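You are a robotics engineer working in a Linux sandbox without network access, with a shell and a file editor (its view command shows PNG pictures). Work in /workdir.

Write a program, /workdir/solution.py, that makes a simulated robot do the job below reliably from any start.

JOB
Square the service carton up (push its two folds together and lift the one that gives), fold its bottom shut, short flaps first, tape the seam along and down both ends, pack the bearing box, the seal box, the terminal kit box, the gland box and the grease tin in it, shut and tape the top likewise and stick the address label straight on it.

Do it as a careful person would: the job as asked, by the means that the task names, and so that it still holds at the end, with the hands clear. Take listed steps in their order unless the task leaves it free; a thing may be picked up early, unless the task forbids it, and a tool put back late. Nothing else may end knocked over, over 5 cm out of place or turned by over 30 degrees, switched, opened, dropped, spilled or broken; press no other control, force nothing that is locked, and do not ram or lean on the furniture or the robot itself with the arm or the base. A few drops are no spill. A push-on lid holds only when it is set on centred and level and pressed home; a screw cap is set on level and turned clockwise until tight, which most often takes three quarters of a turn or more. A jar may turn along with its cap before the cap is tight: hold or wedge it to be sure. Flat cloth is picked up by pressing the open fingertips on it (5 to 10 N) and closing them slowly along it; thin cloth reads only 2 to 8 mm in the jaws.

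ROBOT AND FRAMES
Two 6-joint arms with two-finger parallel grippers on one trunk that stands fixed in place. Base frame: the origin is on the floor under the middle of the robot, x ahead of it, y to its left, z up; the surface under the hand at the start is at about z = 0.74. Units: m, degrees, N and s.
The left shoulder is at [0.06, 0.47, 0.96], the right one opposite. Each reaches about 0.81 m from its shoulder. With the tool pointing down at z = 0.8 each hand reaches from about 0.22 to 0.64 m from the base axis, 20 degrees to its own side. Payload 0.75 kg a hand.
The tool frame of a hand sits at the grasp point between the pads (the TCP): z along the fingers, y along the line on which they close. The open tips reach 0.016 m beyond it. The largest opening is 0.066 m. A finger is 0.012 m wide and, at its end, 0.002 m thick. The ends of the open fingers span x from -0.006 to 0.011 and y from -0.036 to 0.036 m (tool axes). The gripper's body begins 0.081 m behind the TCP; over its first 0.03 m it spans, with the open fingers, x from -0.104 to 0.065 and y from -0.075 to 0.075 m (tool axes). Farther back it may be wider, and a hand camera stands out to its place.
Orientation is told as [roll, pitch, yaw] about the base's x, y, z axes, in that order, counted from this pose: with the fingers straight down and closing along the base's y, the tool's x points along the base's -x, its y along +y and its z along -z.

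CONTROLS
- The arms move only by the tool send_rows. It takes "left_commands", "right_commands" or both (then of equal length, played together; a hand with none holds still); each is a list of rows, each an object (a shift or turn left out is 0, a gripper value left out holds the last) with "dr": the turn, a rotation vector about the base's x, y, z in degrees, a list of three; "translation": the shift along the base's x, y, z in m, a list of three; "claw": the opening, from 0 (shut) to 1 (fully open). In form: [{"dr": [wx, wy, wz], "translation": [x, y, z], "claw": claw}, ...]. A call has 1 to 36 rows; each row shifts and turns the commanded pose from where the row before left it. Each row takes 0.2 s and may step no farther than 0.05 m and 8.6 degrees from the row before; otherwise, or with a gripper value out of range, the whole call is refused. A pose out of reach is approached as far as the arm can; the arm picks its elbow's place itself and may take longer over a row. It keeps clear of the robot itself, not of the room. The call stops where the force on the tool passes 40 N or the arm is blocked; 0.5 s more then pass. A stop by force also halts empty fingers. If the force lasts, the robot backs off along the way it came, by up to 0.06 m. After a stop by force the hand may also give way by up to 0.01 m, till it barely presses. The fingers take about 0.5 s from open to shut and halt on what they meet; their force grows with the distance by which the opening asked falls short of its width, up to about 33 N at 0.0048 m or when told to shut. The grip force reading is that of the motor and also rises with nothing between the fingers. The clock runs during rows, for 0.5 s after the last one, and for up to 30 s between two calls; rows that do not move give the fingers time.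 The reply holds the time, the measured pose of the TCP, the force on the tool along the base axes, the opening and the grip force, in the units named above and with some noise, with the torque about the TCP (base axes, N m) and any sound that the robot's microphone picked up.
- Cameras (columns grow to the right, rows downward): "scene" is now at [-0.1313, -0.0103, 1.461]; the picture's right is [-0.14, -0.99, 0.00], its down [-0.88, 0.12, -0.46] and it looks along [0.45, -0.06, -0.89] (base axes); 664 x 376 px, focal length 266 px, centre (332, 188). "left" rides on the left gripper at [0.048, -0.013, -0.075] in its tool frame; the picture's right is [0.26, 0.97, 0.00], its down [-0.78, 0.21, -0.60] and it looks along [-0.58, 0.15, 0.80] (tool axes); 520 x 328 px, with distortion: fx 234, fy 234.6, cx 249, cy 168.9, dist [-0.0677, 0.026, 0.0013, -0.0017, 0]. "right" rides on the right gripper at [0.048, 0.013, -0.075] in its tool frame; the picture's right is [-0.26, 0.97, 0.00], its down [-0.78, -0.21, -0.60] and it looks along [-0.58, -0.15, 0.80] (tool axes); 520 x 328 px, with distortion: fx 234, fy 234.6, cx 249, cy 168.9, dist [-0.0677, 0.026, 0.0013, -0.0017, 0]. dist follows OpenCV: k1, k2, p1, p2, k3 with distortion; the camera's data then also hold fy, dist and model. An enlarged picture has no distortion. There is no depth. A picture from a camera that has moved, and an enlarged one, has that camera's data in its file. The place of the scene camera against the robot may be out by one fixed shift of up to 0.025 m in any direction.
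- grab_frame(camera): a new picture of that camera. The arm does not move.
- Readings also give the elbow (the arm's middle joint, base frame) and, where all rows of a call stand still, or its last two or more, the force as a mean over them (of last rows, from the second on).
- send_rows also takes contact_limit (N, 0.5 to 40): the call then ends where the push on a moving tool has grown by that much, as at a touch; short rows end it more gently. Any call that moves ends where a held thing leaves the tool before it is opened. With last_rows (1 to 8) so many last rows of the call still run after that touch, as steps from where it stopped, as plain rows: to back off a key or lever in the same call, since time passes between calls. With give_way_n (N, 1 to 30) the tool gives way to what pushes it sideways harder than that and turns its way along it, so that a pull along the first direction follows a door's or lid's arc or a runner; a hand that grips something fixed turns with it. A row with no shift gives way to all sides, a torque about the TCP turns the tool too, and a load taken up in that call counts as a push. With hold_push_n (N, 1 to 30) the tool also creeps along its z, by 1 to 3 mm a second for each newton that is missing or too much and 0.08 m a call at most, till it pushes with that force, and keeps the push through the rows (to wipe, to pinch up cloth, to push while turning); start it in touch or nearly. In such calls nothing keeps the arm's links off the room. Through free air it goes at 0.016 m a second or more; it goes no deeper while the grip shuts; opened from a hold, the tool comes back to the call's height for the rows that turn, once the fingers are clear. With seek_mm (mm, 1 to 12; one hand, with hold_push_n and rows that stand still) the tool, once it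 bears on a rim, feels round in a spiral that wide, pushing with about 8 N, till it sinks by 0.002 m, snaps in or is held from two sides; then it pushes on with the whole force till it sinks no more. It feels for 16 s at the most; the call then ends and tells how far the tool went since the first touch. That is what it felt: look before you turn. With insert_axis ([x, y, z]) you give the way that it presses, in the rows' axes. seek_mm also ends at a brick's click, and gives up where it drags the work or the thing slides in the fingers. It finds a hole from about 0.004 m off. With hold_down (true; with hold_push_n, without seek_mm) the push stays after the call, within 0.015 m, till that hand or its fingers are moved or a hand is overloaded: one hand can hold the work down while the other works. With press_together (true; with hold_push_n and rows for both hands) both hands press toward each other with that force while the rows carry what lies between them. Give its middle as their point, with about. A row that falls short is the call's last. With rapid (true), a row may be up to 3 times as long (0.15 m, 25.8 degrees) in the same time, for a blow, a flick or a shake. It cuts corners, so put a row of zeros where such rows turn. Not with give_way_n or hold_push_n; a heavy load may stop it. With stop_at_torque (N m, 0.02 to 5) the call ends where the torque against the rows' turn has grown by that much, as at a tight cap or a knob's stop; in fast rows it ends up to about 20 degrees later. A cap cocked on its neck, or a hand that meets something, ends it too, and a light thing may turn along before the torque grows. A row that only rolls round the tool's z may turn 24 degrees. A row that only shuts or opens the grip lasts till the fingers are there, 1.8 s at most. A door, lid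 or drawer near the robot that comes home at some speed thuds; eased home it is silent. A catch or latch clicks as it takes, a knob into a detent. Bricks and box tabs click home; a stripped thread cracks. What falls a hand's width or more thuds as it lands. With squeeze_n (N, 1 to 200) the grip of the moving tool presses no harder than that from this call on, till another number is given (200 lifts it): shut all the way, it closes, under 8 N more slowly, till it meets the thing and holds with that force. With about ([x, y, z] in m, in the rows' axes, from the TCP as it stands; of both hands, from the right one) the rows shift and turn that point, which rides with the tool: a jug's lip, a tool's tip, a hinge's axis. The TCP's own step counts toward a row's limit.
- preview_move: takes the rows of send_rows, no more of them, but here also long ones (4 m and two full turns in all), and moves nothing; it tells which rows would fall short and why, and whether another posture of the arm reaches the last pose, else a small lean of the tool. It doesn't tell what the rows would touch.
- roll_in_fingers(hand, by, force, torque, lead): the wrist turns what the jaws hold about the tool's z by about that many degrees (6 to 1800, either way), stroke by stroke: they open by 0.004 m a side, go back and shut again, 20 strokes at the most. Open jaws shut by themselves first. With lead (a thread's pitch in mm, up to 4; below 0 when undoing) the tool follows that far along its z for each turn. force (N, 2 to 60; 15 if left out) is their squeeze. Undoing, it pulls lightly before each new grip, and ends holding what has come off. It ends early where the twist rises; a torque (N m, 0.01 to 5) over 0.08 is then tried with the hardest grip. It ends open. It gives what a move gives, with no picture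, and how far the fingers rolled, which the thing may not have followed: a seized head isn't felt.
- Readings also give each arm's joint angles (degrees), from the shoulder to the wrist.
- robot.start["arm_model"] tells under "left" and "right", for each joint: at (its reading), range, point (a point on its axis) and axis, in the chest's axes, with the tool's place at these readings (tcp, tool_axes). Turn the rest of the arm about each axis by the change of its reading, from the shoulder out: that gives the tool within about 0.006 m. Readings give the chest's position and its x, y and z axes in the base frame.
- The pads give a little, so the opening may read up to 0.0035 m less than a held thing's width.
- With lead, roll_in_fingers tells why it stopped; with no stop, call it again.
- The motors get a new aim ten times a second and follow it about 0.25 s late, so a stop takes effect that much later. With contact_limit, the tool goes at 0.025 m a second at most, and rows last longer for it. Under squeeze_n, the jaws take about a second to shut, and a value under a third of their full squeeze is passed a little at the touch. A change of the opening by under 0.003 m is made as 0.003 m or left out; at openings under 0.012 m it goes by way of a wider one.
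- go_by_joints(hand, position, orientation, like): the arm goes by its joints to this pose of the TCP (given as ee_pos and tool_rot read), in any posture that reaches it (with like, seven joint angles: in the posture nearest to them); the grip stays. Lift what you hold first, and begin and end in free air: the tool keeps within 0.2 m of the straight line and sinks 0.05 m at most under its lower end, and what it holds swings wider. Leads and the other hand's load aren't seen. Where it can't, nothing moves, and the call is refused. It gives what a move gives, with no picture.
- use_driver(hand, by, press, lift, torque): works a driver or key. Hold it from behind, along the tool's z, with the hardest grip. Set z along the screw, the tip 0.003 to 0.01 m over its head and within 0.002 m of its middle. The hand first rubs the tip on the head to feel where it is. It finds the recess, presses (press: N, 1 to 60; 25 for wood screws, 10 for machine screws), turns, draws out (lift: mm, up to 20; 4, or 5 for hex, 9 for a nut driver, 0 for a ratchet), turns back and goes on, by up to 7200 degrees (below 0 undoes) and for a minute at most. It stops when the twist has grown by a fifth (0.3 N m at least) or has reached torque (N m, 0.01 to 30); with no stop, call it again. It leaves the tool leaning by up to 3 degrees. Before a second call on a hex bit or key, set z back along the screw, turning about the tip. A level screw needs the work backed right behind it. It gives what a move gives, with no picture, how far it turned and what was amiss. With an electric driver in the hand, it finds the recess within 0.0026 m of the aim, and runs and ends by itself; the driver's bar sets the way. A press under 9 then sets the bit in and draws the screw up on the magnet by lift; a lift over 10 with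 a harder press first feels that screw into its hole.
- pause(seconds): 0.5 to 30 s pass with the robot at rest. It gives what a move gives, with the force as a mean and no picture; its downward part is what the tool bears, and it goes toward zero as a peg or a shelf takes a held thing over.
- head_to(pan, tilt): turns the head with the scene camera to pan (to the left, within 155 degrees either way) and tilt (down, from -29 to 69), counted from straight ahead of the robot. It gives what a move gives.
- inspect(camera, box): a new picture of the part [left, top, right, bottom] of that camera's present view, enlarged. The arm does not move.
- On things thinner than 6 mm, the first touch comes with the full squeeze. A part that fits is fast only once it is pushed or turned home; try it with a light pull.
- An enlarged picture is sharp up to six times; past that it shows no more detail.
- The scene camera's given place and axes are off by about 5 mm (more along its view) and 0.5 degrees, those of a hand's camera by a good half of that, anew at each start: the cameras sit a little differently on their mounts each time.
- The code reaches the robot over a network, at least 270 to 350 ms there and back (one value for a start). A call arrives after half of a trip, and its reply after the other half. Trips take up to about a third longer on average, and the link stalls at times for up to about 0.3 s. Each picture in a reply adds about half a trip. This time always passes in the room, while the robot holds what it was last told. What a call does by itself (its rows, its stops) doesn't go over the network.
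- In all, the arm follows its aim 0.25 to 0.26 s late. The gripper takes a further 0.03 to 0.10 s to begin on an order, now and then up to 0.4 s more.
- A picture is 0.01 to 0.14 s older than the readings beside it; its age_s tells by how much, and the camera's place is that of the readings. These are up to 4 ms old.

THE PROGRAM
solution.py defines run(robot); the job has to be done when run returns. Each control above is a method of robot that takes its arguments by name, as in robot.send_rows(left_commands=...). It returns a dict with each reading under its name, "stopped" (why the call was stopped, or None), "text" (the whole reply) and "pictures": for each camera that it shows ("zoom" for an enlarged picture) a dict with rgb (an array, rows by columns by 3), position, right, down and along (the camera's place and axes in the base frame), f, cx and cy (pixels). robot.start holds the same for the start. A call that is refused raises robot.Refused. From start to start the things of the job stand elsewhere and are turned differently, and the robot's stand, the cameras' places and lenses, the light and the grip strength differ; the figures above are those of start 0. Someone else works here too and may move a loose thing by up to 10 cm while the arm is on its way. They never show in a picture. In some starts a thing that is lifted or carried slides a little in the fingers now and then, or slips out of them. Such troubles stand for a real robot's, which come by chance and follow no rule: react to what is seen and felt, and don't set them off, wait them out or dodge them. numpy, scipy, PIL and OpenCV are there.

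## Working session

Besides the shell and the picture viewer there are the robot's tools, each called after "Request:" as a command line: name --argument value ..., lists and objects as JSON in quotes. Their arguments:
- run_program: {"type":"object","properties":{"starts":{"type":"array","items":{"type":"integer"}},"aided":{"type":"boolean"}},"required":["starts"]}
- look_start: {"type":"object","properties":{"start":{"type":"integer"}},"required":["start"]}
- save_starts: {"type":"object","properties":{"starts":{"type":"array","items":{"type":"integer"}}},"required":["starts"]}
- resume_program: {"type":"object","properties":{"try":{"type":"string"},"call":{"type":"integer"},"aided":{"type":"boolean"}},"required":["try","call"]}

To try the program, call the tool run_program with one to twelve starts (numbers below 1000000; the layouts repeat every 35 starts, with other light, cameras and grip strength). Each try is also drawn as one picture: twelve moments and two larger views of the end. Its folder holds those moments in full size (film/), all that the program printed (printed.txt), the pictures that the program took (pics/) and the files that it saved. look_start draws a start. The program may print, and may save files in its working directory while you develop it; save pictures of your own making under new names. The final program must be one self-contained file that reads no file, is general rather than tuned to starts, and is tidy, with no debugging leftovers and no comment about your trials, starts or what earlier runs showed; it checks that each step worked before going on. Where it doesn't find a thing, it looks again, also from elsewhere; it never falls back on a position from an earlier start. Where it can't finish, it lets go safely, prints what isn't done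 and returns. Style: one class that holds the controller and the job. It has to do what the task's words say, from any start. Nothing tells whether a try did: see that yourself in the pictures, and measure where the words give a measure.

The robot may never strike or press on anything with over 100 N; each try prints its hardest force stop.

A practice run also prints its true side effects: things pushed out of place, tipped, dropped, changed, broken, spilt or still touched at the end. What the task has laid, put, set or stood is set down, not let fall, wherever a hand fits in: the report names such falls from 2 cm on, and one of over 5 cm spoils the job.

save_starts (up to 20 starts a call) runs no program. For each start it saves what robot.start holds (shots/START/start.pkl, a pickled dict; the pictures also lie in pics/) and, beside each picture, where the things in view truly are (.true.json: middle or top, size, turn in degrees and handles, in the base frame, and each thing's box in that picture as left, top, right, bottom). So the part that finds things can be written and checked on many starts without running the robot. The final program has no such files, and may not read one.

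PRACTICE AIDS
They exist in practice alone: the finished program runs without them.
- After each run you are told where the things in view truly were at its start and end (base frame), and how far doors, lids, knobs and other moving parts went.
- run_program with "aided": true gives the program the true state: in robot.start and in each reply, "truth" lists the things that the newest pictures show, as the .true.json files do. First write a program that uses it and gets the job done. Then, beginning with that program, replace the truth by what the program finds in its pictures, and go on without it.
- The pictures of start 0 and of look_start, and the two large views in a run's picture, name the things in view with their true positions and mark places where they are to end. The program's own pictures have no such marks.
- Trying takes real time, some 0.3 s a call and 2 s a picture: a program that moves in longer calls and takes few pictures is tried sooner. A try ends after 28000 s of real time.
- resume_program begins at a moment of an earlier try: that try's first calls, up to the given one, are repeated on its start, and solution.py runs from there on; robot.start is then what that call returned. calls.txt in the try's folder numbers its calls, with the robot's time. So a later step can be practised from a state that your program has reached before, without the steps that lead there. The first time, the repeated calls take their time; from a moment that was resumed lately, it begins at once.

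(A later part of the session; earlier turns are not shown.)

```bash
cd /workdir; cat src/10_arms.py src/20_eyes.py
```

```text
class Packer:
    def __init__(self, robot):
        self.robot = robot
        self.reading = dict(robot.start)
        self.error = {LEFT: ARM_DOUBT * 0, RIGHT: ARM_DOUBT * 0, 'scene': SCENE_DOUBT * 0}
        self.goal = {hand: shifted(self.read_pose(hand)) for hand in HANDS}
        self.command = {hand: self.read_pose(hand) for hand in HANDS}
        self.last_way = {hand: np.zeros(6) for hand in HANDS}
        self.trim = {hand: np.zeros(6) for hand in HANDS}
        self.load = {hand: (0, ZERO) for hand in HANDS}
        self.working_point = {hand: ZERO for hand in HANDS}
        self.bend = {hand: 1 for hand in HANDS}
        self.heard = ''
        self.overview = None
        self.carton, self.rim, self.slant, self.site = None, RIM_ON_FLAPS, 0, SITE
        self.gun_place, self.gun_in_hand = None, None
        self.places, self.packed, self.in_hand, self.label_skew = {}, [], None, 0
        self.obstacles = {'platform': (ZERO, vec(.36, 1.6, .093))}

    # ---- The arms: soft joints with friction, which read a few degrees wrong ----

    def call(self, control, **arguments):
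        try:
            reply = getattr(self.robot, control)(**arguments)
        except self.robot.Refused as refusal:
            raise Trouble(f'{control} was refused: {refusal}')
        self.reading.update(reply)
        self.heard += reply.get('heard') or ''
        return reply

    def read_pose(self, hand):
        angles = self.reading[hand + '_tool_rot']
        return vec(self.reading[hand + '_ee_pos']), Rotation.from_euler('xyz', angles, degrees=True).as_matrix() @ DOWN

    def opening(self, hand):
        return self.reading[hand + '_opening']

    def true_pose(self, hand, joints):
        error = self.error[hand]
        point, rotation, _ = forward(hand, joints + error[:2].ravel())
        tilt = spin(error[5])
        return shoulder(hand) + error[4] + tilt @ (point - shoulder(hand)), tilt @ rotation

    def pose(self, hand):
        return self.true_pose(hand, inverse(hand, self.read_pose(hand), self.bend[hand]))

    def joints(self, hand, pose):
        """What the joints read when the tool truly has this pose."""
        error = self.error[hand]
        back = spin(-error[5])
        pose = shoulder(hand) + back @ (pose[0] - shoulder(hand) - error[4]), back @ pose[1]
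        return inverse(hand, pose, self.bend[hand]) - error[:2].ravel()

    def reachable(self, hand, pose, margin=8):
        joints = self.joints(hand, pose)
        play = np.r_[joints - JOINT_LOW, JOINT_HIGH - joints, joints[4] * self.bend[hand] - 1]
        return stretch(hand, pose) < EASY_REACH and play.min() > margin

    def lead(self, hand, waypoint, way):
        """The command that holds a waypoint against the arm's sag, its friction, its load and the push asked."""
        joints = self.joints(hand, waypoint)
        if not np.all((JOINT_LOW < joints) & (joints < JOINT_HIGH)):
            raise Trouble(f'the {hand} arm cannot reach {waypoint[0].round(3)}')
        rates = jacobian(hand, joints)
        lever = rates[2]
        sag = vec(0, -.15 - 2.2 * lever[1], .45, -2.6 * lever[3], -1.2 * lever[4], 0)
        friction = vec(.15, .1 + 1.15 * abs(lever[1]), .32, .18, .22, .1)
        weight, centre = self.load[hand]
        wrench = waypoint[2] + at(ZERO, waypoint[1], Z * weight, centre)[2]
        return forward(hand, joints - sag + friction * way + np.degrees(wrench @ rates / STIFFNESS) + self.trim[hand])[:2]

    def move(self, left=None, right=None, speed=.15, turning=35, rows=1, rest=1, claw=None, sliding=1., **options):
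        """Takes each hand through its waypoint or list of waypoints, in step with the other."""
        routes = {hand: route if isinstance(route, list) else [route]
                  for hand, route in zip(HANDS, (left, right)) if route is not None}
        ticks = [{hand: (self.goal[hand], self.last_way[hand]) for hand in routes}]
        for leg in range(max(map(len, routes.values()))):
            ends = {hand: (ticks[-1][hand][0], route[min(leg, len(route) - 1)]) for hand, route in routes.items()}
            count = max(rows, *(steps_between(*pair, speed * .2, turning * .2) for pair in ends.values()))
            for share in np.arange(1, count + 1) / count:
                before, after = ticks[-1], {}
                for hand, pair in ends.items():
                    waypoint = blend(*pair, share)
                    turned = self.joints(hand, waypoint) - self.joints(hand, before[hand][0])
                    way = np.clip(before[hand][1] + turned / .04, -1, 1)
                    after[hand] = waypoint, way, self.lead(hand, waypoint, way * sliding)
                ticks.append(after)
        self.send(ticks[1:] + ticks[-1:] * rest, claw if isinstance(claw, dict) else dict.fromkeys(routes, claw), options)

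    def send(self, ticks, claws, options, retries=2):
        """Plays the ticks' commands. Far out, the joints' friction can pass for a blow: such a stop is played through."""
        rows, tick_of_row, last = {hand: [] for hand in ticks[0]}, [], dict(self.command)
        for index, tick in enumerate(ticks):
            parts = max(1, *(steps_between(last[hand], tick[hand][2], .049, 8.5) for hand in tick))
            tick_of_row += [index] * parts
            for hand, (_, _, command) in tick.items():
                rows[hand] += [{'translation': ((command[0] - last[hand][0]) / parts).tolist(),
                                'dr': (rotvec(command[1] @ last[hand][1].T) / parts).tolist(),
                                **({} if claws.get(hand) is None else {'claw': float(claws[hand])})}] * parts
                last[hand] = command
        for first in range(0, len(tick_of_row), 36):
            reply = self.call('send_rows', **{hand + '_commands': rows[hand][first:first + 36] for hand in rows}, **options)
            stop = reply['stopped'] or 'out of reach' * ('out of reach' in reply['text'])
            if stop:
                held = {hand: (self.goal[hand], self.last_way[hand], self.command[hand]) for hand in HANDS}
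                self.command = {hand: self.read_pose(hand) for hand in HANDS}
                blow = re.search(r'row (\d+) \((left|right) hand\): the force', stop)
                if blow and retries and stretch(blow[2], self.read_pose(blow[2])) > .5:
                    rest = ticks[tick_of_row[first + int(blow[1]) - 1]:]
                    return self.send([{**held, **tick} for tick in rest], claws, options, retries - 1)
                self.goal = {hand: shifted(self.pose(hand)) for hand in HANDS}
                self.trim = {hand: np.zeros(6) for hand in HANDS}
                raise Trouble(f'a move was cut short ({stop})')
        for hand, state in ticks[-1].items():
            self.goal[hand], self.last_way[hand], self.command[hand] = state

    def shift(self, left=None, right=None, **options):
        self.move(*(by if by is None else shifted(self.goal[hand], by) for hand, by in zip(HANDS, (left, right))), **options)

    def grip(self, claw, *hands, **options):
        self.move(**{hand: self.goal[hand] for hand in hands}, claw=claw, rest=4, **options)

    def travel(self, left=None, right=None, **options):
        """Goes through free air by the joints, sinking no lower than at either end."""
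        routes = {}
        ends = {hand: end for hand, end in zip(HANDS, (left, right)) if end is not None}
        spans = {hand: (self.joints(hand, self.goal[hand]), self.joints(hand, end)) for hand, end in ends.items()}
        widest = np.max([np.abs(last - first) for first, last in spans.values()])
        if np.isnan(widest):
            raise Trouble('a pose is out of reach')
        for hand, (first, last) in spans.items():
            floor = min(lowest(self.goal[hand]), lowest(ends[hand]))
            poses = [self.true_pose(hand, joints) for joints in np.linspace(first, last, int(widest / 7) + 2)[1:]]
            routes[hand] = [shifted(pose, Z * max(0, floor - lowest(pose))) for pose in poses]
            self.trim[hand] = np.zeros(6)
        self.move(**routes, speed=.22, turning=40, **options)

    def restart_arm(self, hand, pose):
        """Brings an arm, whatever its posture and last command, to a pose in free air."""
        self.trim[hand], self.last_way[hand] = np.zeros(6), np.zeros(6)
        command = self.lead(hand, pose, 0)
        self.call('go_by_joints', hand=hand, position=command[0].tolist(), like=np.insert(self.joints(hand, pose), 2, 0).tolist(),
                  orientation=Rotation.from_matrix(command[1] @ DOWN).as_euler('xyz', degrees=True).tolist())
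        self.goal[hand], self.command[hand] = pose, command

    def lag(self, hand):
        goal, pose = self.goal[hand], self.pose(hand)
        return goal[0] - pose[0] + (goal[1] - pose[1]) @ self.working_point[hand]

    def settle(self, *hands, rounds=2, along=(X, Y, Z)):
        """Trims away what is left between the hands and their goals, along some of the carton's axes."""
        axes = vec(along) @ rz(self.carton[2]).T
        for _ in range(rounds):
            lags = {hand: axes @ self.lag(hand) @ axes for hand in hands}
            lags = {hand: np.clip(lag, -.008, .008) for hand, lag in lags.items() if np.linalg.norm(lag) > .001}
            if not lags:
                return
            for hand, lag in lags.items():
                rates = jacobian(hand, self.joints(hand, self.goal[hand]))
                turn = np.r_[np.degrees(np.linalg.solve(rates[:3, :3], lag)), ZERO]
                turn[np.abs(turn) < .04] = 0
                self.trim[hand] = self.trim[hand] + turn * np.where(self.last_way[hand] * turn < 0, .5, 1)
                self.last_way[hand] = np.where(turn, np.sign(turn), self.last_way[hand])
            self.move(**{hand: self.goal[hand] for hand in lags})

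    def feel(self, *hands, way=-Z, step=.004, most=.04, lag=.0035):
        """Steps the hands along a direction until each is held up, and leaves them just touching."""
        touches = {}
        for _ in range(round(most / step)):
            self.shift(**{hand: way * step for hand in hands if hand not in touches}, speed=.03)
            for hand in hands:
                if hand not in touches and self.lag(hand) @ way > lag:
                    touches[hand] = shifted(self.goal[hand], -way * (self.lag(hand) @ way))
            if len(touches) == len(hands):
                return self.move(**touches, sliding=0)
        raise Trouble('nothing was felt where something should be')

    # ---- The cameras ----

    def snap(self, camera, box=None):
        """A picture without distortion, with the camera's pose as it reads."""
        reply = self.call('inspect', camera=camera, box=box) if box else self.call('grab_frame', camera=camera)
        picture, = reply['pictures'].values()
        view = dict(camera=camera, rgb=picture['rgb'].astype('f4'), eye=vec(picture['position']),
                    axes=np.c_[picture['right'], picture['down'], picture['along']],
                    focal=vec(picture['f'], picture.get('fy', picture['f'])), centre=vec(picture['cx'], picture['cy']))
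        if picture.get('dist') is not None:
            lens = np.r_[np.c_[np.diag(view['focal']), view['centre']], [Z]]
            maps = cv2.initUndistortRectifyMap(lens, vec(picture['dist']), None, lens, view['rgb'].shape[1::-1], cv2.CV_32F)
            view['rgb'] = sample(view['rgb'], np.dstack(maps))
        if camera in HANDS:
            point, rotation = self.read_pose(camera)
            view.update(joints=inverse(camera, (point, rotation), self.bend[camera]),
                        eye=(view['eye'] - point) @ rotation, axes=rotation.T @ view['axes'])
        return view

    def corrected(self, view):
        camera = view['camera']
        point, rotation = self.true_pose(camera, view['joints']) if camera in HANDS else (ZERO, np.eye(3))
        shift, turn = self.error[camera][2:4] if camera in HANDS else self.error[camera]
        return dict(view, eye=point + rotation @ (view['eye'] + shift), axes=rotation @ spin(turn) @ view['axes'])

    def look(self, camera):
        return self.corrected(self.snap(camera))

    def zoom_box(self, point, radius):
        """The part of the scene camera's view that holds a ball of this radius."""
        view = self.corrected(self.overview)
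        size = vec(view['rgb'].shape[1::-1])
        half = size * np.clip(radius * view['focal'][1] / np.linalg.norm(point - view['eye']) / size[1], 1 / 12, .5)
        middle = np.clip(project(view, point), half, size - half)
        return np.r_[middle - half, middle + half].round().astype(int).tolist()

    def zoom(self, point, radius):
        return self.corrected(self.snap('scene', self.zoom_box(point, radius)))

    def search(self, view, shape, likeness, around, half_size, yaws, cell=.003):
        """The place near `around` at which a shape best covers the pixels of its colour, and how well (up to 1)."""
        height = max(part[:, 2].max() for part in shape)
        xs, ys = (middle + np.arange(-half, half, cell) for middle, half in zip(around, half_size))
        ground = np.dstack([*np.meshgrid(xs, ys, indexing='ij'), np.full((len(xs), len(ys)), BENCH + height)])
        score = np.nan_to_num(likeness(self.balanced(view, sample(view['rgb'], project(view, ground))))).astype('f4')
        half, best = int(max(np.abs(part).max() for part in shape) * 1.3 / cell) + 12, (-1, None)
        for yaw in yaws:
            rays = np.concatenate(placed(shape, (*around[:2], yaw))) - view['eye']
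            hits = view['eye'] + rays * (BENCH + height - view['eye'][2]) / rays[:, 2:]
            inside = silhouette((hits[:, :2] - around[:2])[:, ::-1] / cell + half, shape, (2 * half + 1,) * 2)[0]
            border = cv2.dilate(inside, np.ones((7, 7))) - inside
            match = cv2.filter2D(score, -1, inside / inside.sum() - border / border.sum(), borderType=cv2.BORDER_CONSTANT)
            i, j = np.unravel_index(match.argmax(), match.shape)
            best = max(best, (match[i, j], (xs[i], ys[j], yaw)))
        return vec(best[1]), best[0]

    def balanced(self, view, colours):
        """Colours as multiples of the bench's."""
        seen = sample(view['rgb'], project(view, block(np.arange(.32, .62, .01), np.arange(-.5, .5, .01), [BENCH])))
        seen = seen[seen.max(1) > np.nanmedian(seen.max(1)) / 2]
        tinge = np.ptp(seen, axis=1) / seen.max(1)
        return colours / np.median(seen[tinge <= np.percentile(tinge, 40)], 0)

    def search_print(self, view, item, around, half_size, cell=.002):
        """The place near `around` at which an item's colour and print show best, and how well (up to 1)."""
        xs, ys = (middle + np.arange(-half, half, cell) for middle, half in zip(around, half_size))
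        ground = block(xs, ys, [BENCH + item.size[2]]).reshape(len(xs), len(ys), 3)
        colours = np.nan_to_num(self.balanced(view, sample(view['rgb'], project(view, ground))))
        seen, like = colours @ item.tint, item.likeness(colours).astype(float)
        span = np.arange(-(half := int(np.hypot(*item.size[:2]) / 2 / cell)), half + 1) * cell
        candidates = []
        for yaw in range(0, 360, 6):
            points = block(span, span, [0]).reshape(len(span), -1, 3) @ rz(yaw)
            top = np.all(np.abs(points) < item.size * .47, axis=2)
            top, shades = top / top.sum(), print_shades(item, points)
            own = top * (shades > .5 if item.marks is not BOX_PRINT else shades < .1)
            shades -= (shades * top).sum()
            spread = cv2.filter2D(seen ** 2, -1, top) - cv2.filter2D(seen, -1, top) ** 2 + .002
            match = (cv2.filter2D(seen, -1, shades * top) / np.sqrt(spread * (shades ** 2 * top).sum())
                     * np.minimum(cv2.filter2D(like, -1, own / own.sum()) * 1.4, 1))
            i, j = np.unravel_index(match.argmax(), match.shape)
            candidates.append((match[i, j], xs[i], ys[j], yaw))
        fits = [self.locate_print(view, item, vec(place)) for match, *place in sorted(candidates)[-6:] if match > .5]
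        return max(fits, key=lambda fit: fit[1], default=(None, 0))

    def locate_print(self, view, item, place):
        change, match = fit_print(view, item, lambda values: (spot(place + values, item.size[2]), rz(place[2] + values[2])),
                                  vec(.004, .004, 4))
        return place + change, match

    def locate(self, shape, guess, views, tint=WARM, reach=20, doubt=(.02, .02, 5)):
        place = fit_outline(lambda values: (placed(shape, values), views), vec(guess), vec(doubt), tint, reach)
        return place, max(confirmed(view, placed(shape, place), tint) for view in views)

    def find(self, thing):
        """A thing's place, from the scene camera; None if it is not seen."""
        place, match = self.search(self.look('scene'), thing.patch, thing.likeness, vec(.47, 0), (.33, .7), thing.yaws)
        view = self.zoom(placed([np.concatenate(thing.outline)], place)[0].mean(0), .17)
        place, share = self.locate(thing.outline, place, [view], thing.tint)
        self.drawn(thing.name, [view], placed(thing.outline, place), place, match, share)  #dev
        return place if match > .3 and share > .4 else None

    def side_views(self, hand):
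        """Pictures of a hand's side of the bench: first from the head, then from the hand."""
        self.park(hand)
        yield self.zoom(vec(.46, .3 * SIDE[hand], BENCH), .3)
        for x, y in ((.33, .15), (.58, .12), (.58, .42), (.33, .45)):
            target = vec(x, y * SIDE[hand], BENCH)
            self.travel(**{hand: facing(hand, vec(x / 2 + .14, (y / 2 + .2) * SIDE[hand], 1.1), target)}, rest=3)
            yield self.look(hand)
        self.park(hand)

    def survey(self, hand, wanted):
        """Notes where the things still on a hand's side are, and looks on until the wanted items are among them."""
        items = [item for item in ([TIN] if hand == RIGHT else BOXES + [LABEL]) if item.name not in self.packed]
        around, found = vec(.47, .3 * SIDE[hand], 0), {}
        for count, view in enumerate(self.side_views(hand)):
            for item in items:
                place, match = (None, 0) if item.name in found else self.search_print(view, item, around, (.28, .34))
                if match > .78:
                    found[item.name] = place
                    self.obstacles[item.name] = (moved(place, y=.026), FEEDER) if item is LABEL else (place, item.size)
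                self.log('  seen', item.name, match, place, self.thing(item.name))  #dev
            if count == 0 and hand == LEFT:
                place, match = self.search(view, SPARE_ROLL.patch, SPARE_ROLL.likeness, vec(.47, .52), (.2, .2), [0])
                self.log('  roll', place, match, self.thing('parcel tape roll'))  #dev
                if match > .4:
                    self.obstacles[SPARE_ROLL.name] = place, vec(.1, .1, .048)
            if all(item.name in found for item in wanted):
                return self.places.update(found)
        raise Trouble(' and '.join(f'the {item.name}' for item in wanted if item.name not in found) + ' cannot be seen')

    def free_place(self, wanted, outline, margin, obstacles, shifts):
        """The place, near the wanted one, that keeps the outline's points this far from the obstacles."""
        def cost(place):
            gap = clearance(spot(place) + outline @ rz(place[2]).T, obstacles)
            return np.linalg.norm(place - wanted) + 2 * max(0, margin - gap) + 20 * max(0, .008 - gap)

        return min(wanted + block(*shifts, [0]), key=cost)

    def reach_over(self, hand, thing, waypoint):
        """Brings a hand to `waypoint(place)` over a thing and gives its place, as seen from there."""
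        for _ in range(5):
            place = self.find(thing)
            if place is not None:
                self.travel(**{hand: waypoint(place)}, rest=3)
                view = self.look(hand)
                seen, share = self.locate(thing.outline, place, [view], thing.tint, doubt=(.008, .008, 4))
                self.drawn(thing.name, [view], placed(thing.outline, seen), seen, share)  #dev
                if share > .45:
                    return seen
            self.park(hand)
        raise Trouble(f'the {thing.name} is not found')

    def calibration_poses(self, hand, target, count=9):
        """Poses that show the target, with the joints set as differently as may be."""
        poses = [facing(hand, vec(x, target[1] + y * SIDE[hand], z), target, roll)
                 for x, y, z, roll in product((.24, .33, .42, .51), (-.1, .02, .14, .26), (1, 1.1, 1.18), range(0, 360, 45))]
        poses = [pose for pose in poses if self.reachable(hand, pose, 14) and lowest(pose) > .92
                 and (pose[0] + HULL @ pose[1].T)[:, 0].max() < .6 and np.linalg.norm(pose[0] - target) > .22]
        joints = vec([self.joints(hand, pose) for pose in poses])
        apart = np.linalg.norm((joints[:, None] - joints) * (2, 2, 2, 1, 1.5, .7), axis=2)
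        chosen = [np.argmin(np.abs(joints - self.joints(hand, self.goal[hand])).sum(1))]
        while len(chosen) < count:
            chosen.append(apart[chosen].min(0).argmax())
        for i in range(1, count):
            chosen[i:] = sorted(chosen[i:], key=lambda other: apart[chosen[i - 1], other])
        return [poses[i] for i in chosen]

    def fit_errors(self, place, views):
        """Finds the arms' and cameras' errors from pictures of the flat carton."""
        def model(values):
            rows = values.reshape(-1, 3)
            self.error = {LEFT: rows[1:7], RIGHT: rows[7:13], 'scene': rows[13:]}
            return placed(flat_carton(), rows[0]), [self.corrected(view) for view in views]

        guess = np.r_[[place], self.error[LEFT], self.error[RIGHT], self.error['scene']].ravel()
        values = fit_outline(model, guess, np.r_[[(.03, .03, 3)], ARM_DOUBT, ARM_DOUBT, SCENE_DOUBT].ravel(), WARM, 45)
        shape, views = model(values)
        return values[:3], [confirmed(view, shape, WARM) for view in views]
```

```bash
cd /workdir; cat src/30_erect.py
```

```text
    # ---- The carton ----

    def on_carton(self, point, rotation, force=ZERO, offset=TIP):
        """A waypoint given in the carton's axes."""
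        turn = rz(self.carton[2])
        return at(spot(self.carton) + turn @ point, turn @ rotation, turn @ force, offset)

    def on_flap(self, wall, angle, rotation, radius=.06, gap=.005, push=0., aside=ZERO, offset=TIP):
        """A waypoint off the outer face of an upper flap that is folded in by `angle`."""
        c, s = cos_sin(angle)
        normal = wall * c + Z * s
        point = crease(wall, self.rim) + (Z * c - wall * s) * radius + normal * gap + aside
        return self.on_carton(point, rotation, -normal * push, offset)

    def carton_point(self, hand, offset=TIP):
        """Where a point of the tool is, in the carton's axes."""
        point, rotation = self.pose(hand)
        return (point + rotation @ offset - spot(self.carton)) @ rz(self.carton[2])

    def stretched(self, hand):
        return shifted(self.true_pose(hand, vec(0, -35, 135, 0, 20 * self.bend[hand], 0)))

    def lookout(self, hand):
        if self.bend[hand] < 0:
            return self.stretched(hand)
        return facing(hand, vec(.27, .33 * SIDE[hand], 1.17), spot(self.site, .08))

    def park(self, *hands):
        self.travel(**{hand: self.lookout(hand) for hand in hands or HANDS}, claw=1)

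    def flip_wrist(self, hand):
        self.travel(**{hand: self.stretched(hand)})
        self.bend[hand] *= -1
        self.restart_arm(hand, self.stretched(hand))

    def find_carton(self, shape, guess, doubt, hands=HANDS):
        """Updates the carton's place from the lookouts, and gives the values that set its shape.

        The hands' cameras are the surer ones, so the scene camera's error is tuned along with it.
        """
        def model(values):
            self.error['scene'] = values[-6:].reshape(2, 3)
            return placed(shape(values[3:-6]), values), [self.corrected(view) for view in views]

        self.park(*hands)
        scene_error = self.error['scene']
        for reach in (20, 35):
            views = [self.snap('scene', self.zoom_box(spot(self.carton, .1), .22)), *map(self.snap, hands)]
            values = fit_outline(model, np.r_[self.carton, guess, scene_error.ravel()],
                                 np.r_[.02, .02, 6, doubt, SCENE_DOUBT.ravel() * .4], WARM, reach)
            outline, views = model(values)
            shares = sorted(confirmed(view, outline, WARM) for view in views)
            self.drawn('carton', views, outline, values[:-6], shares)  #dev
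            if shares[1] > .35:
                self.carton = values[:3]
                return values[3:-6]
            self.error['scene'] = scene_error
            self.carton = self.search(self.look('scene'), shape(guess), tan, self.carton, (.2, .2),
                                      self.carton[2] + np.arange(-40, 41, 4))[0]
        raise Trouble('the carton is not seen as it should be')

    def find_standing(self, short, long, doubt=12, hands=HANDS):
        return self.find_carton(lambda flaps: standing_carton(self.rim, flaps), np.repeat((short, long), 2), [doubt] * 4, hands)

    def find_flat(self):
        self.overview = self.snap('scene')
        place, match = self.search(self.corrected(self.overview), flat_carton(), tan, vec(.45, 0), (.35, .6),
                                   range(-135, -44, 3), .004)
        self.log('flat', place, match)  #dev
        if match < .4:
            raise Trouble('the flat carton is not in sight')
        return place

    def calibrate(self):
        """Learns the arms' and the cameras' errors from pictures of the flat carton."""
        for hand in HANDS:
            self.restart_arm(hand, at(vec(.25, .45 * SIDE[hand], 1.08), aim(-30 * SIDE[hand], 15)))
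        self.call('head_to', pan=0, tilt=55)
        place = self.find_flat()
        middle = placed([vec([[.085, 0, .01]])], place)[0][0]
        views = [self.snap('scene', self.zoom_box(middle, .2))]
        for hand in HANDS:
            for pose in self.calibration_poses(hand, middle):
                self.travel(**{hand: pose}, claw=1, rest=3)
                views.append(self.snap(hand))
            self.park(hand)
        self.carton, shares = self.fit_errors(place, views)
        self.site = vec(max(SITE[0], self.carton[0] - .05), *SITE[1:])
        self.log('calibrated', self.carton, np.round(shares, 2), self.error)  #dev
        if shares[0] < .4 or np.median(shares) < .5:
            raise Trouble('the pictures of the flat carton do not agree')

    def square_up(self):
        """Pushes the two folds together, lifts the right one and takes it well past square, as the card springs back."""
        u = rz(self.carton[2]) @ X
        pusher, finger = aim(180, 20, 90), vec(0, -.02, .016)
        end = np.clip(self.carton[1] + .045, .04, .17)      # how far the carton is slid to the right in the end
        room = max(end, .11)                                # and meanwhile, for the left hand to lean away from it

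        def swing(angle):
            c, s = cos_sin(angle)
            return vec(c - 1, 0, s - .035) * .17

        def backing(point, lean=8, force=ZERO):
            return self.on_carton(point, spin(X * max(0, 16 - lean / 2)) @ aim(0, lean), force)

        def opened(angle, force, slid=0., lean=8, height=0., press=0., gap=0.):
            push, up_wall = -unit(X * .41 + swing(angle)) * force, vec(1 / np.tan(np.radians(angle)), 0, 1) * height
            return (backing(stop + X * (slid - gap) + up_wall, lean, -push * X * (gap == 0) - Z * 8 * (height == 0)),
                    self.on_carton(fold + X * slid + swing(angle), pusher, push - Z * press, finger))

        def corner(angle, force=0., press=0.):
            return self.on_carton(fold + swing(angle) + vec(end + .004, 0, -.002), spin(X * 20) @ aim(180, 6, 90),
                                  -X * force - Z * press, vec(0, -OPENING / 2, .016))

        def span():
            return np.linalg.norm(self.carton_point(RIGHT, finger) - self.carton_point(LEFT))

        self.travel(backing(vec(-.132, 0, .12)), self.on_carton(vec(.304, 0, .12), pusher, offset=finger),
                    claw={LEFT: 0, RIGHT: .6})
        self.shift(-Z * .09, -Z * .09, speed=.1)
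        self.settle(*HANDS)
        self.shift(-Z * .02, -Z * .02, speed=.05)
        self.feel(*HANDS)
        beside, stop = self.goal[RIGHT], self.carton_point(LEFT)
        self.log('bench', stop, self.carton_point(RIGHT, finger))  #dev
        for hover in (.009, .0105, .0075, .009, .012, .006):
            self.move(backing(stop, force=-Z * 5), shifted(beside, Z * hover))
            self.settle(RIGHT)
            for _ in range(14):
                self.shift(right=-u * .004, speed=.03)
                self.settle(RIGHT, rounds=1, along=(Y, Z))
                if self.lag(RIGHT) @ u < -.006:
                    break
            stop, fold = self.carton_point(LEFT), self.carton_point(RIGHT, finger)
            self.move(*opened(2, 16), rows=4, sliding=0)
            flat = span()
            self.note('pushed', stop, fold, flat)  #dev
            for angle, force in ((6, 18), (13, 15), (20, 11), (30, 7)):
                self.move(*opened(angle, force), rows=4, speed=.05)
                self.note('angle', angle, span() - flat, self.carton_point(RIGHT, finger) - fold - swing(angle), picture=angle > 25)  #dev
            if -.017 < span() - flat < -.006:
                break
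            self.move(*opened(2, 6), speed=.05)
            self.move(right=shifted(beside, Z * .03))
        else:
            raise Trouble('the carton does not open')
        for stage in ((42, 5), (48, 4, 0, 10, .003), (54, 4, .035, 22, .004), (64, 3, .07, 36, .007), (77, 3, .1, 47, .009),
                      (86, 3, room, 52, .01), (88, 2.5, room, 52, .01, 12), (88, 2.5, room, 52, .015, 12, .012),
                      (88, 2.5, room, 38, .07, 12, .012), (88, 2.5, room, 38, .07, 12), (88, 2.5, room, 38, .07),
                      (88, 2.5, end, 38, .07), (102, 2.5, end, 38, .07), (102, 1, end, 38, .07, 7)):
            self.move(*opened(*stage), rows=4, speed=.05)
            self.note('open', stage[0])  #dev
        self.move(right=corner(103, 1, 8), claw=1, rows=3)
        self.shift(left=Z * .06 - u * .14)
        self.move(right=[corner(110, 1, 5), corner(120, 0, 4), corner(130, 0, 4), corner(137, 0, 5)], rows=3, speed=.05)
        self.call('pause', seconds=5)
        self.note('over')  #dev
        self.move(right=[corner(angle) for angle in (127, 117, 107, 97)], speed=.06)
        self.shift(right=u * .02 + Z * .03)
        self.shift(right=u * .06 + Z * .05)
        self.carton = self.carton + np.r_[u[:2] * end, 0]
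        self.slant, = self.find_carton(lambda slant: lying_carton(*slant), [8], [10])
        if abs(self.slant) > 30:
            raise Trouble('the carton has not stayed open')

    def stand_up(self):
        """Takes the open carton by its short bottom flaps and stands it, bottom up, on its top flaps."""
        start, upright = self.carton, vec(self.site[0] - .025, self.site[1] + .015, -90)

        def holding(hand, tip, lift=0., back=0., slant=0.):
            c, s = cos_sin(tip)
            along, across = spin(Y * slant) @ Z, spin(Y * slant) @ X * -SIDE[hand]
            flap = spin(along * SIDE[hand] * -40 * np.clip((tip - 30) / 50, 0, 1)) @ -Y
            fingers = -flap * np.sin(np.radians(62)) - along * np.cos(np.radians(62))
            body = spin(-X * tip)
            rotation = body @ np.c_[np.cross(np.cross(fingers, -along), fingers), np.cross(fingers, -along), fingers]
            point = vec(-.122 * SIDE[hand], -.047, 0) + flap * .059 + along * .04 - fingers * back
            middle = vec(np.radians(slant) * .087, 0, .089 * c + .137 * s + lift)
            place = start + (upright - start) * (min(1, tip / 35), min(1, tip / 35), tip / 90)
            return at(spot(place) + rz(place[2]) @ (middle + body @ point), rz(place[2]) @ unit(rotation.T).T)

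        def both(*stages, **options):
            self.move(*([holding(hand, *stage) for stage in stages] for hand in HANDS), **options)

        self.travel(*(holding(hand, 0, .03, .07, self.slant) for hand in HANDS), claw=.8)
        both((0, 0, .06, self.slant))
        self.settle(*HANDS)
        both((0, 0, 0, self.slant), speed=.06)
        self.settle(*HANDS)
        self.grip(0, *HANDS)
        self.note('gripped', self.opening(LEFT), self.opening(RIGHT))  #dev
        self.load = dict.fromkeys(HANDS, (.6, ZERO))
        both((0, .04), speed=.08)
        both((15, .04), (30, .04), (45, .04), (60, .03), (75, .025), (90, .02), turning=30)
        self.load = dict.fromkeys(HANDS, (0, ZERO))
        self.note('stood', self.opening(LEFT), self.opening(RIGHT))  #dev
        both((90, 0), speed=.04)
        self.feel(*HANDS, lag=.003)
        self.grip(.5, *HANDS)
        self.shift(vec(0, .03, .035), vec(0, -.03, .035))
        self.shift(vec(0, .05, .02), vec(0, -.05, .02))
        self.carton = upright
        self.find_standing(-15, 0)

    def fold_short_flaps(self, deepest):
        """Folds both at once, and holds them far past square until their creases have set."""
        def flaps(angle, push=0.):
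            lean = np.interp(angle, (0, 60, 90, 145), (8, 20, 28, 18))
            radius = np.interp(angle, (-45, -20, 0, 30, 60), (.095, .072, .06, .056, .054))     # keeps the carton down
            return [self.on_flap(-X * SIDE[hand], angle, aim(90 - 90 * SIDE[hand], lean), radius, push=push) for hand in HANDS]

        self.travel(*(shifted(waypoint, Z * .06) for waypoint in flaps(-45)), claw=1)
        self.move(*flaps(-45))
        self.settle(*HANDS)
        for angle in (-30, -15, 0, 15, 30, 45, 60, 75, 90, 105, 120, (120 + deepest) / 2, deepest):
            self.move(*flaps(angle, np.interp(angle, (-30, 0, 90, 145), (0, 2.5, 3, 4.5))), speed=.05, rows=2)
            self.note('short', angle, picture=angle in (60, 90, 120))  #dev
            if angle > 50:
                self.settle(*HANDS, along=[Y])      # the grippers only just pass between the long flaps
        self.call('pause', seconds=20)
        self.note('short')  #dev
        for angle in (120, 90, 70, 50):
            self.move(*flaps(angle, 2 * (angle > 90)), speed=.08)
        self.shift(vec(0, .04, .07), vec(0, -.04, .07))

    def fold_short_bottom_flaps(self):
        self.fold_short_flaps(146)
        self.find_standing(90, 0, 5)

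    def turn_lengthwise(self):
        """Takes the carton by its front flap and turns it till the seam points away from the robot."""
        def holding(share, lift=0.):
            place = self.carton + (self.site - self.carton) * share
            return at(spot(place, self.rim + .056 + lift) - rz(place[2]) @ Y * HALF_CARTON[1], aim(place[2], -15 * (1 - share)))

        self.travel(right=holding(0, .05), claw=.7)
        self.settle(RIGHT)
        self.move(right=holding(0), speed=.06)
        self.grip(0, RIGHT)
        self.move(right=[holding(share, .005) for share in np.linspace(0, 1, 7)] + [holding(1)], turning=25)
        self.grip(.6, RIGHT)
        self.move(right=holding(1, .06))
        self.carton = self.site
        self.find_standing(90, 0, 5)

    def fold_long_flaps(self):
        """Folds one after the other, each while the other hand backs the carton up.

        A short flap that stands a little high jams one of them, until the other one has pressed it down.
        """
        rotations = {LEFT: aim(-90, 55), RIGHT: aim(90, 45)}

        def flap(hand, angle, radius=.066, gap=.004, push=0.):
            return self.on_flap(Y * SIDE[hand], angle, rotations[hand], radius, gap, push)

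        def fold(hand, other, height):
            self.move(**{hand: flap(hand, 0, gap=.02), other: flap(other, 0, height, .022)})
            self.settle(*HANDS)
            for angle, push in ((0, 0), (15, 6), (30, 6), (50, 5), (70, 4), (86, 4)):
                self.move(**{hand: flap(hand, angle, push=push), other: flap(other, 0, height, .003, push * cos_sin(angle)[0])},
                          speed=.04, rows=3)
                self.note('long', angle, picture=angle in (30, 86))  #dev
                if np.linalg.norm(self.lag(hand)) > .018:
                    break
            self.move(**{hand: [flap(hand, angle * share) for share in (.8, .45)] + [flap(hand, 0, gap=.02)],
                         other: flap(other, 0, height, .022)})
            return angle > 80

        self.travel(flap(LEFT, 0, .1, .06), flap(RIGHT, 0, .11, .06))
        folded = fold(LEFT, RIGHT, .025 if self.rim == RIM_ON_FLAPS else -.012)
        if not (fold(RIGHT, LEFT, -.012) and (folded or fold(LEFT, RIGHT, -.012))):
            raise Trouble('a long flap is jammed')
        self.move(flap(LEFT, 0, .1, .04), flap(RIGHT, 0, .1, .04), speed=.1)
        self.find_standing(90, 48)

    def hold_flaps(self):
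        """Brings both long flaps down and leaves the left hand's fingers on them, one on each."""
        def left(angle, gap=.008, push=0.):
            return self.on_flap(Y, angle, aim(0, 40), .06, gap, push, vec(-.03, -OPENING / 2, 0))

        def right(angle, radius=.06, gap=.008, push=0.):
            return self.on_flap(-Y, angle, aim(90, 45), radius, gap, push, X * .07)

        self.travel(shifted(left(45, .04), Z * .03), right(0, .1, .03), claw={LEFT: 1, RIGHT: .4})
        self.move(left(45, .04), right(45, gap=.02))
        self.settle(*HANDS)
        self.move(right=[right(angle, push=(angle - 30) / 10) for angle in (45, 60, 75, 90)], speed=.05)
        self.move([left(angle, push=(angle - 30) / 6) for angle in (45, 60, 75, 90)], speed=.05)
        self.move(right=[right(90, gap=.03), right(0, .1, .06)])
        self.settle(LEFT, along=[Y])
        self.note('held', self.carton_point(LEFT))  #dev
        self.find_standing(90, 90, 3, [RIGHT])
```

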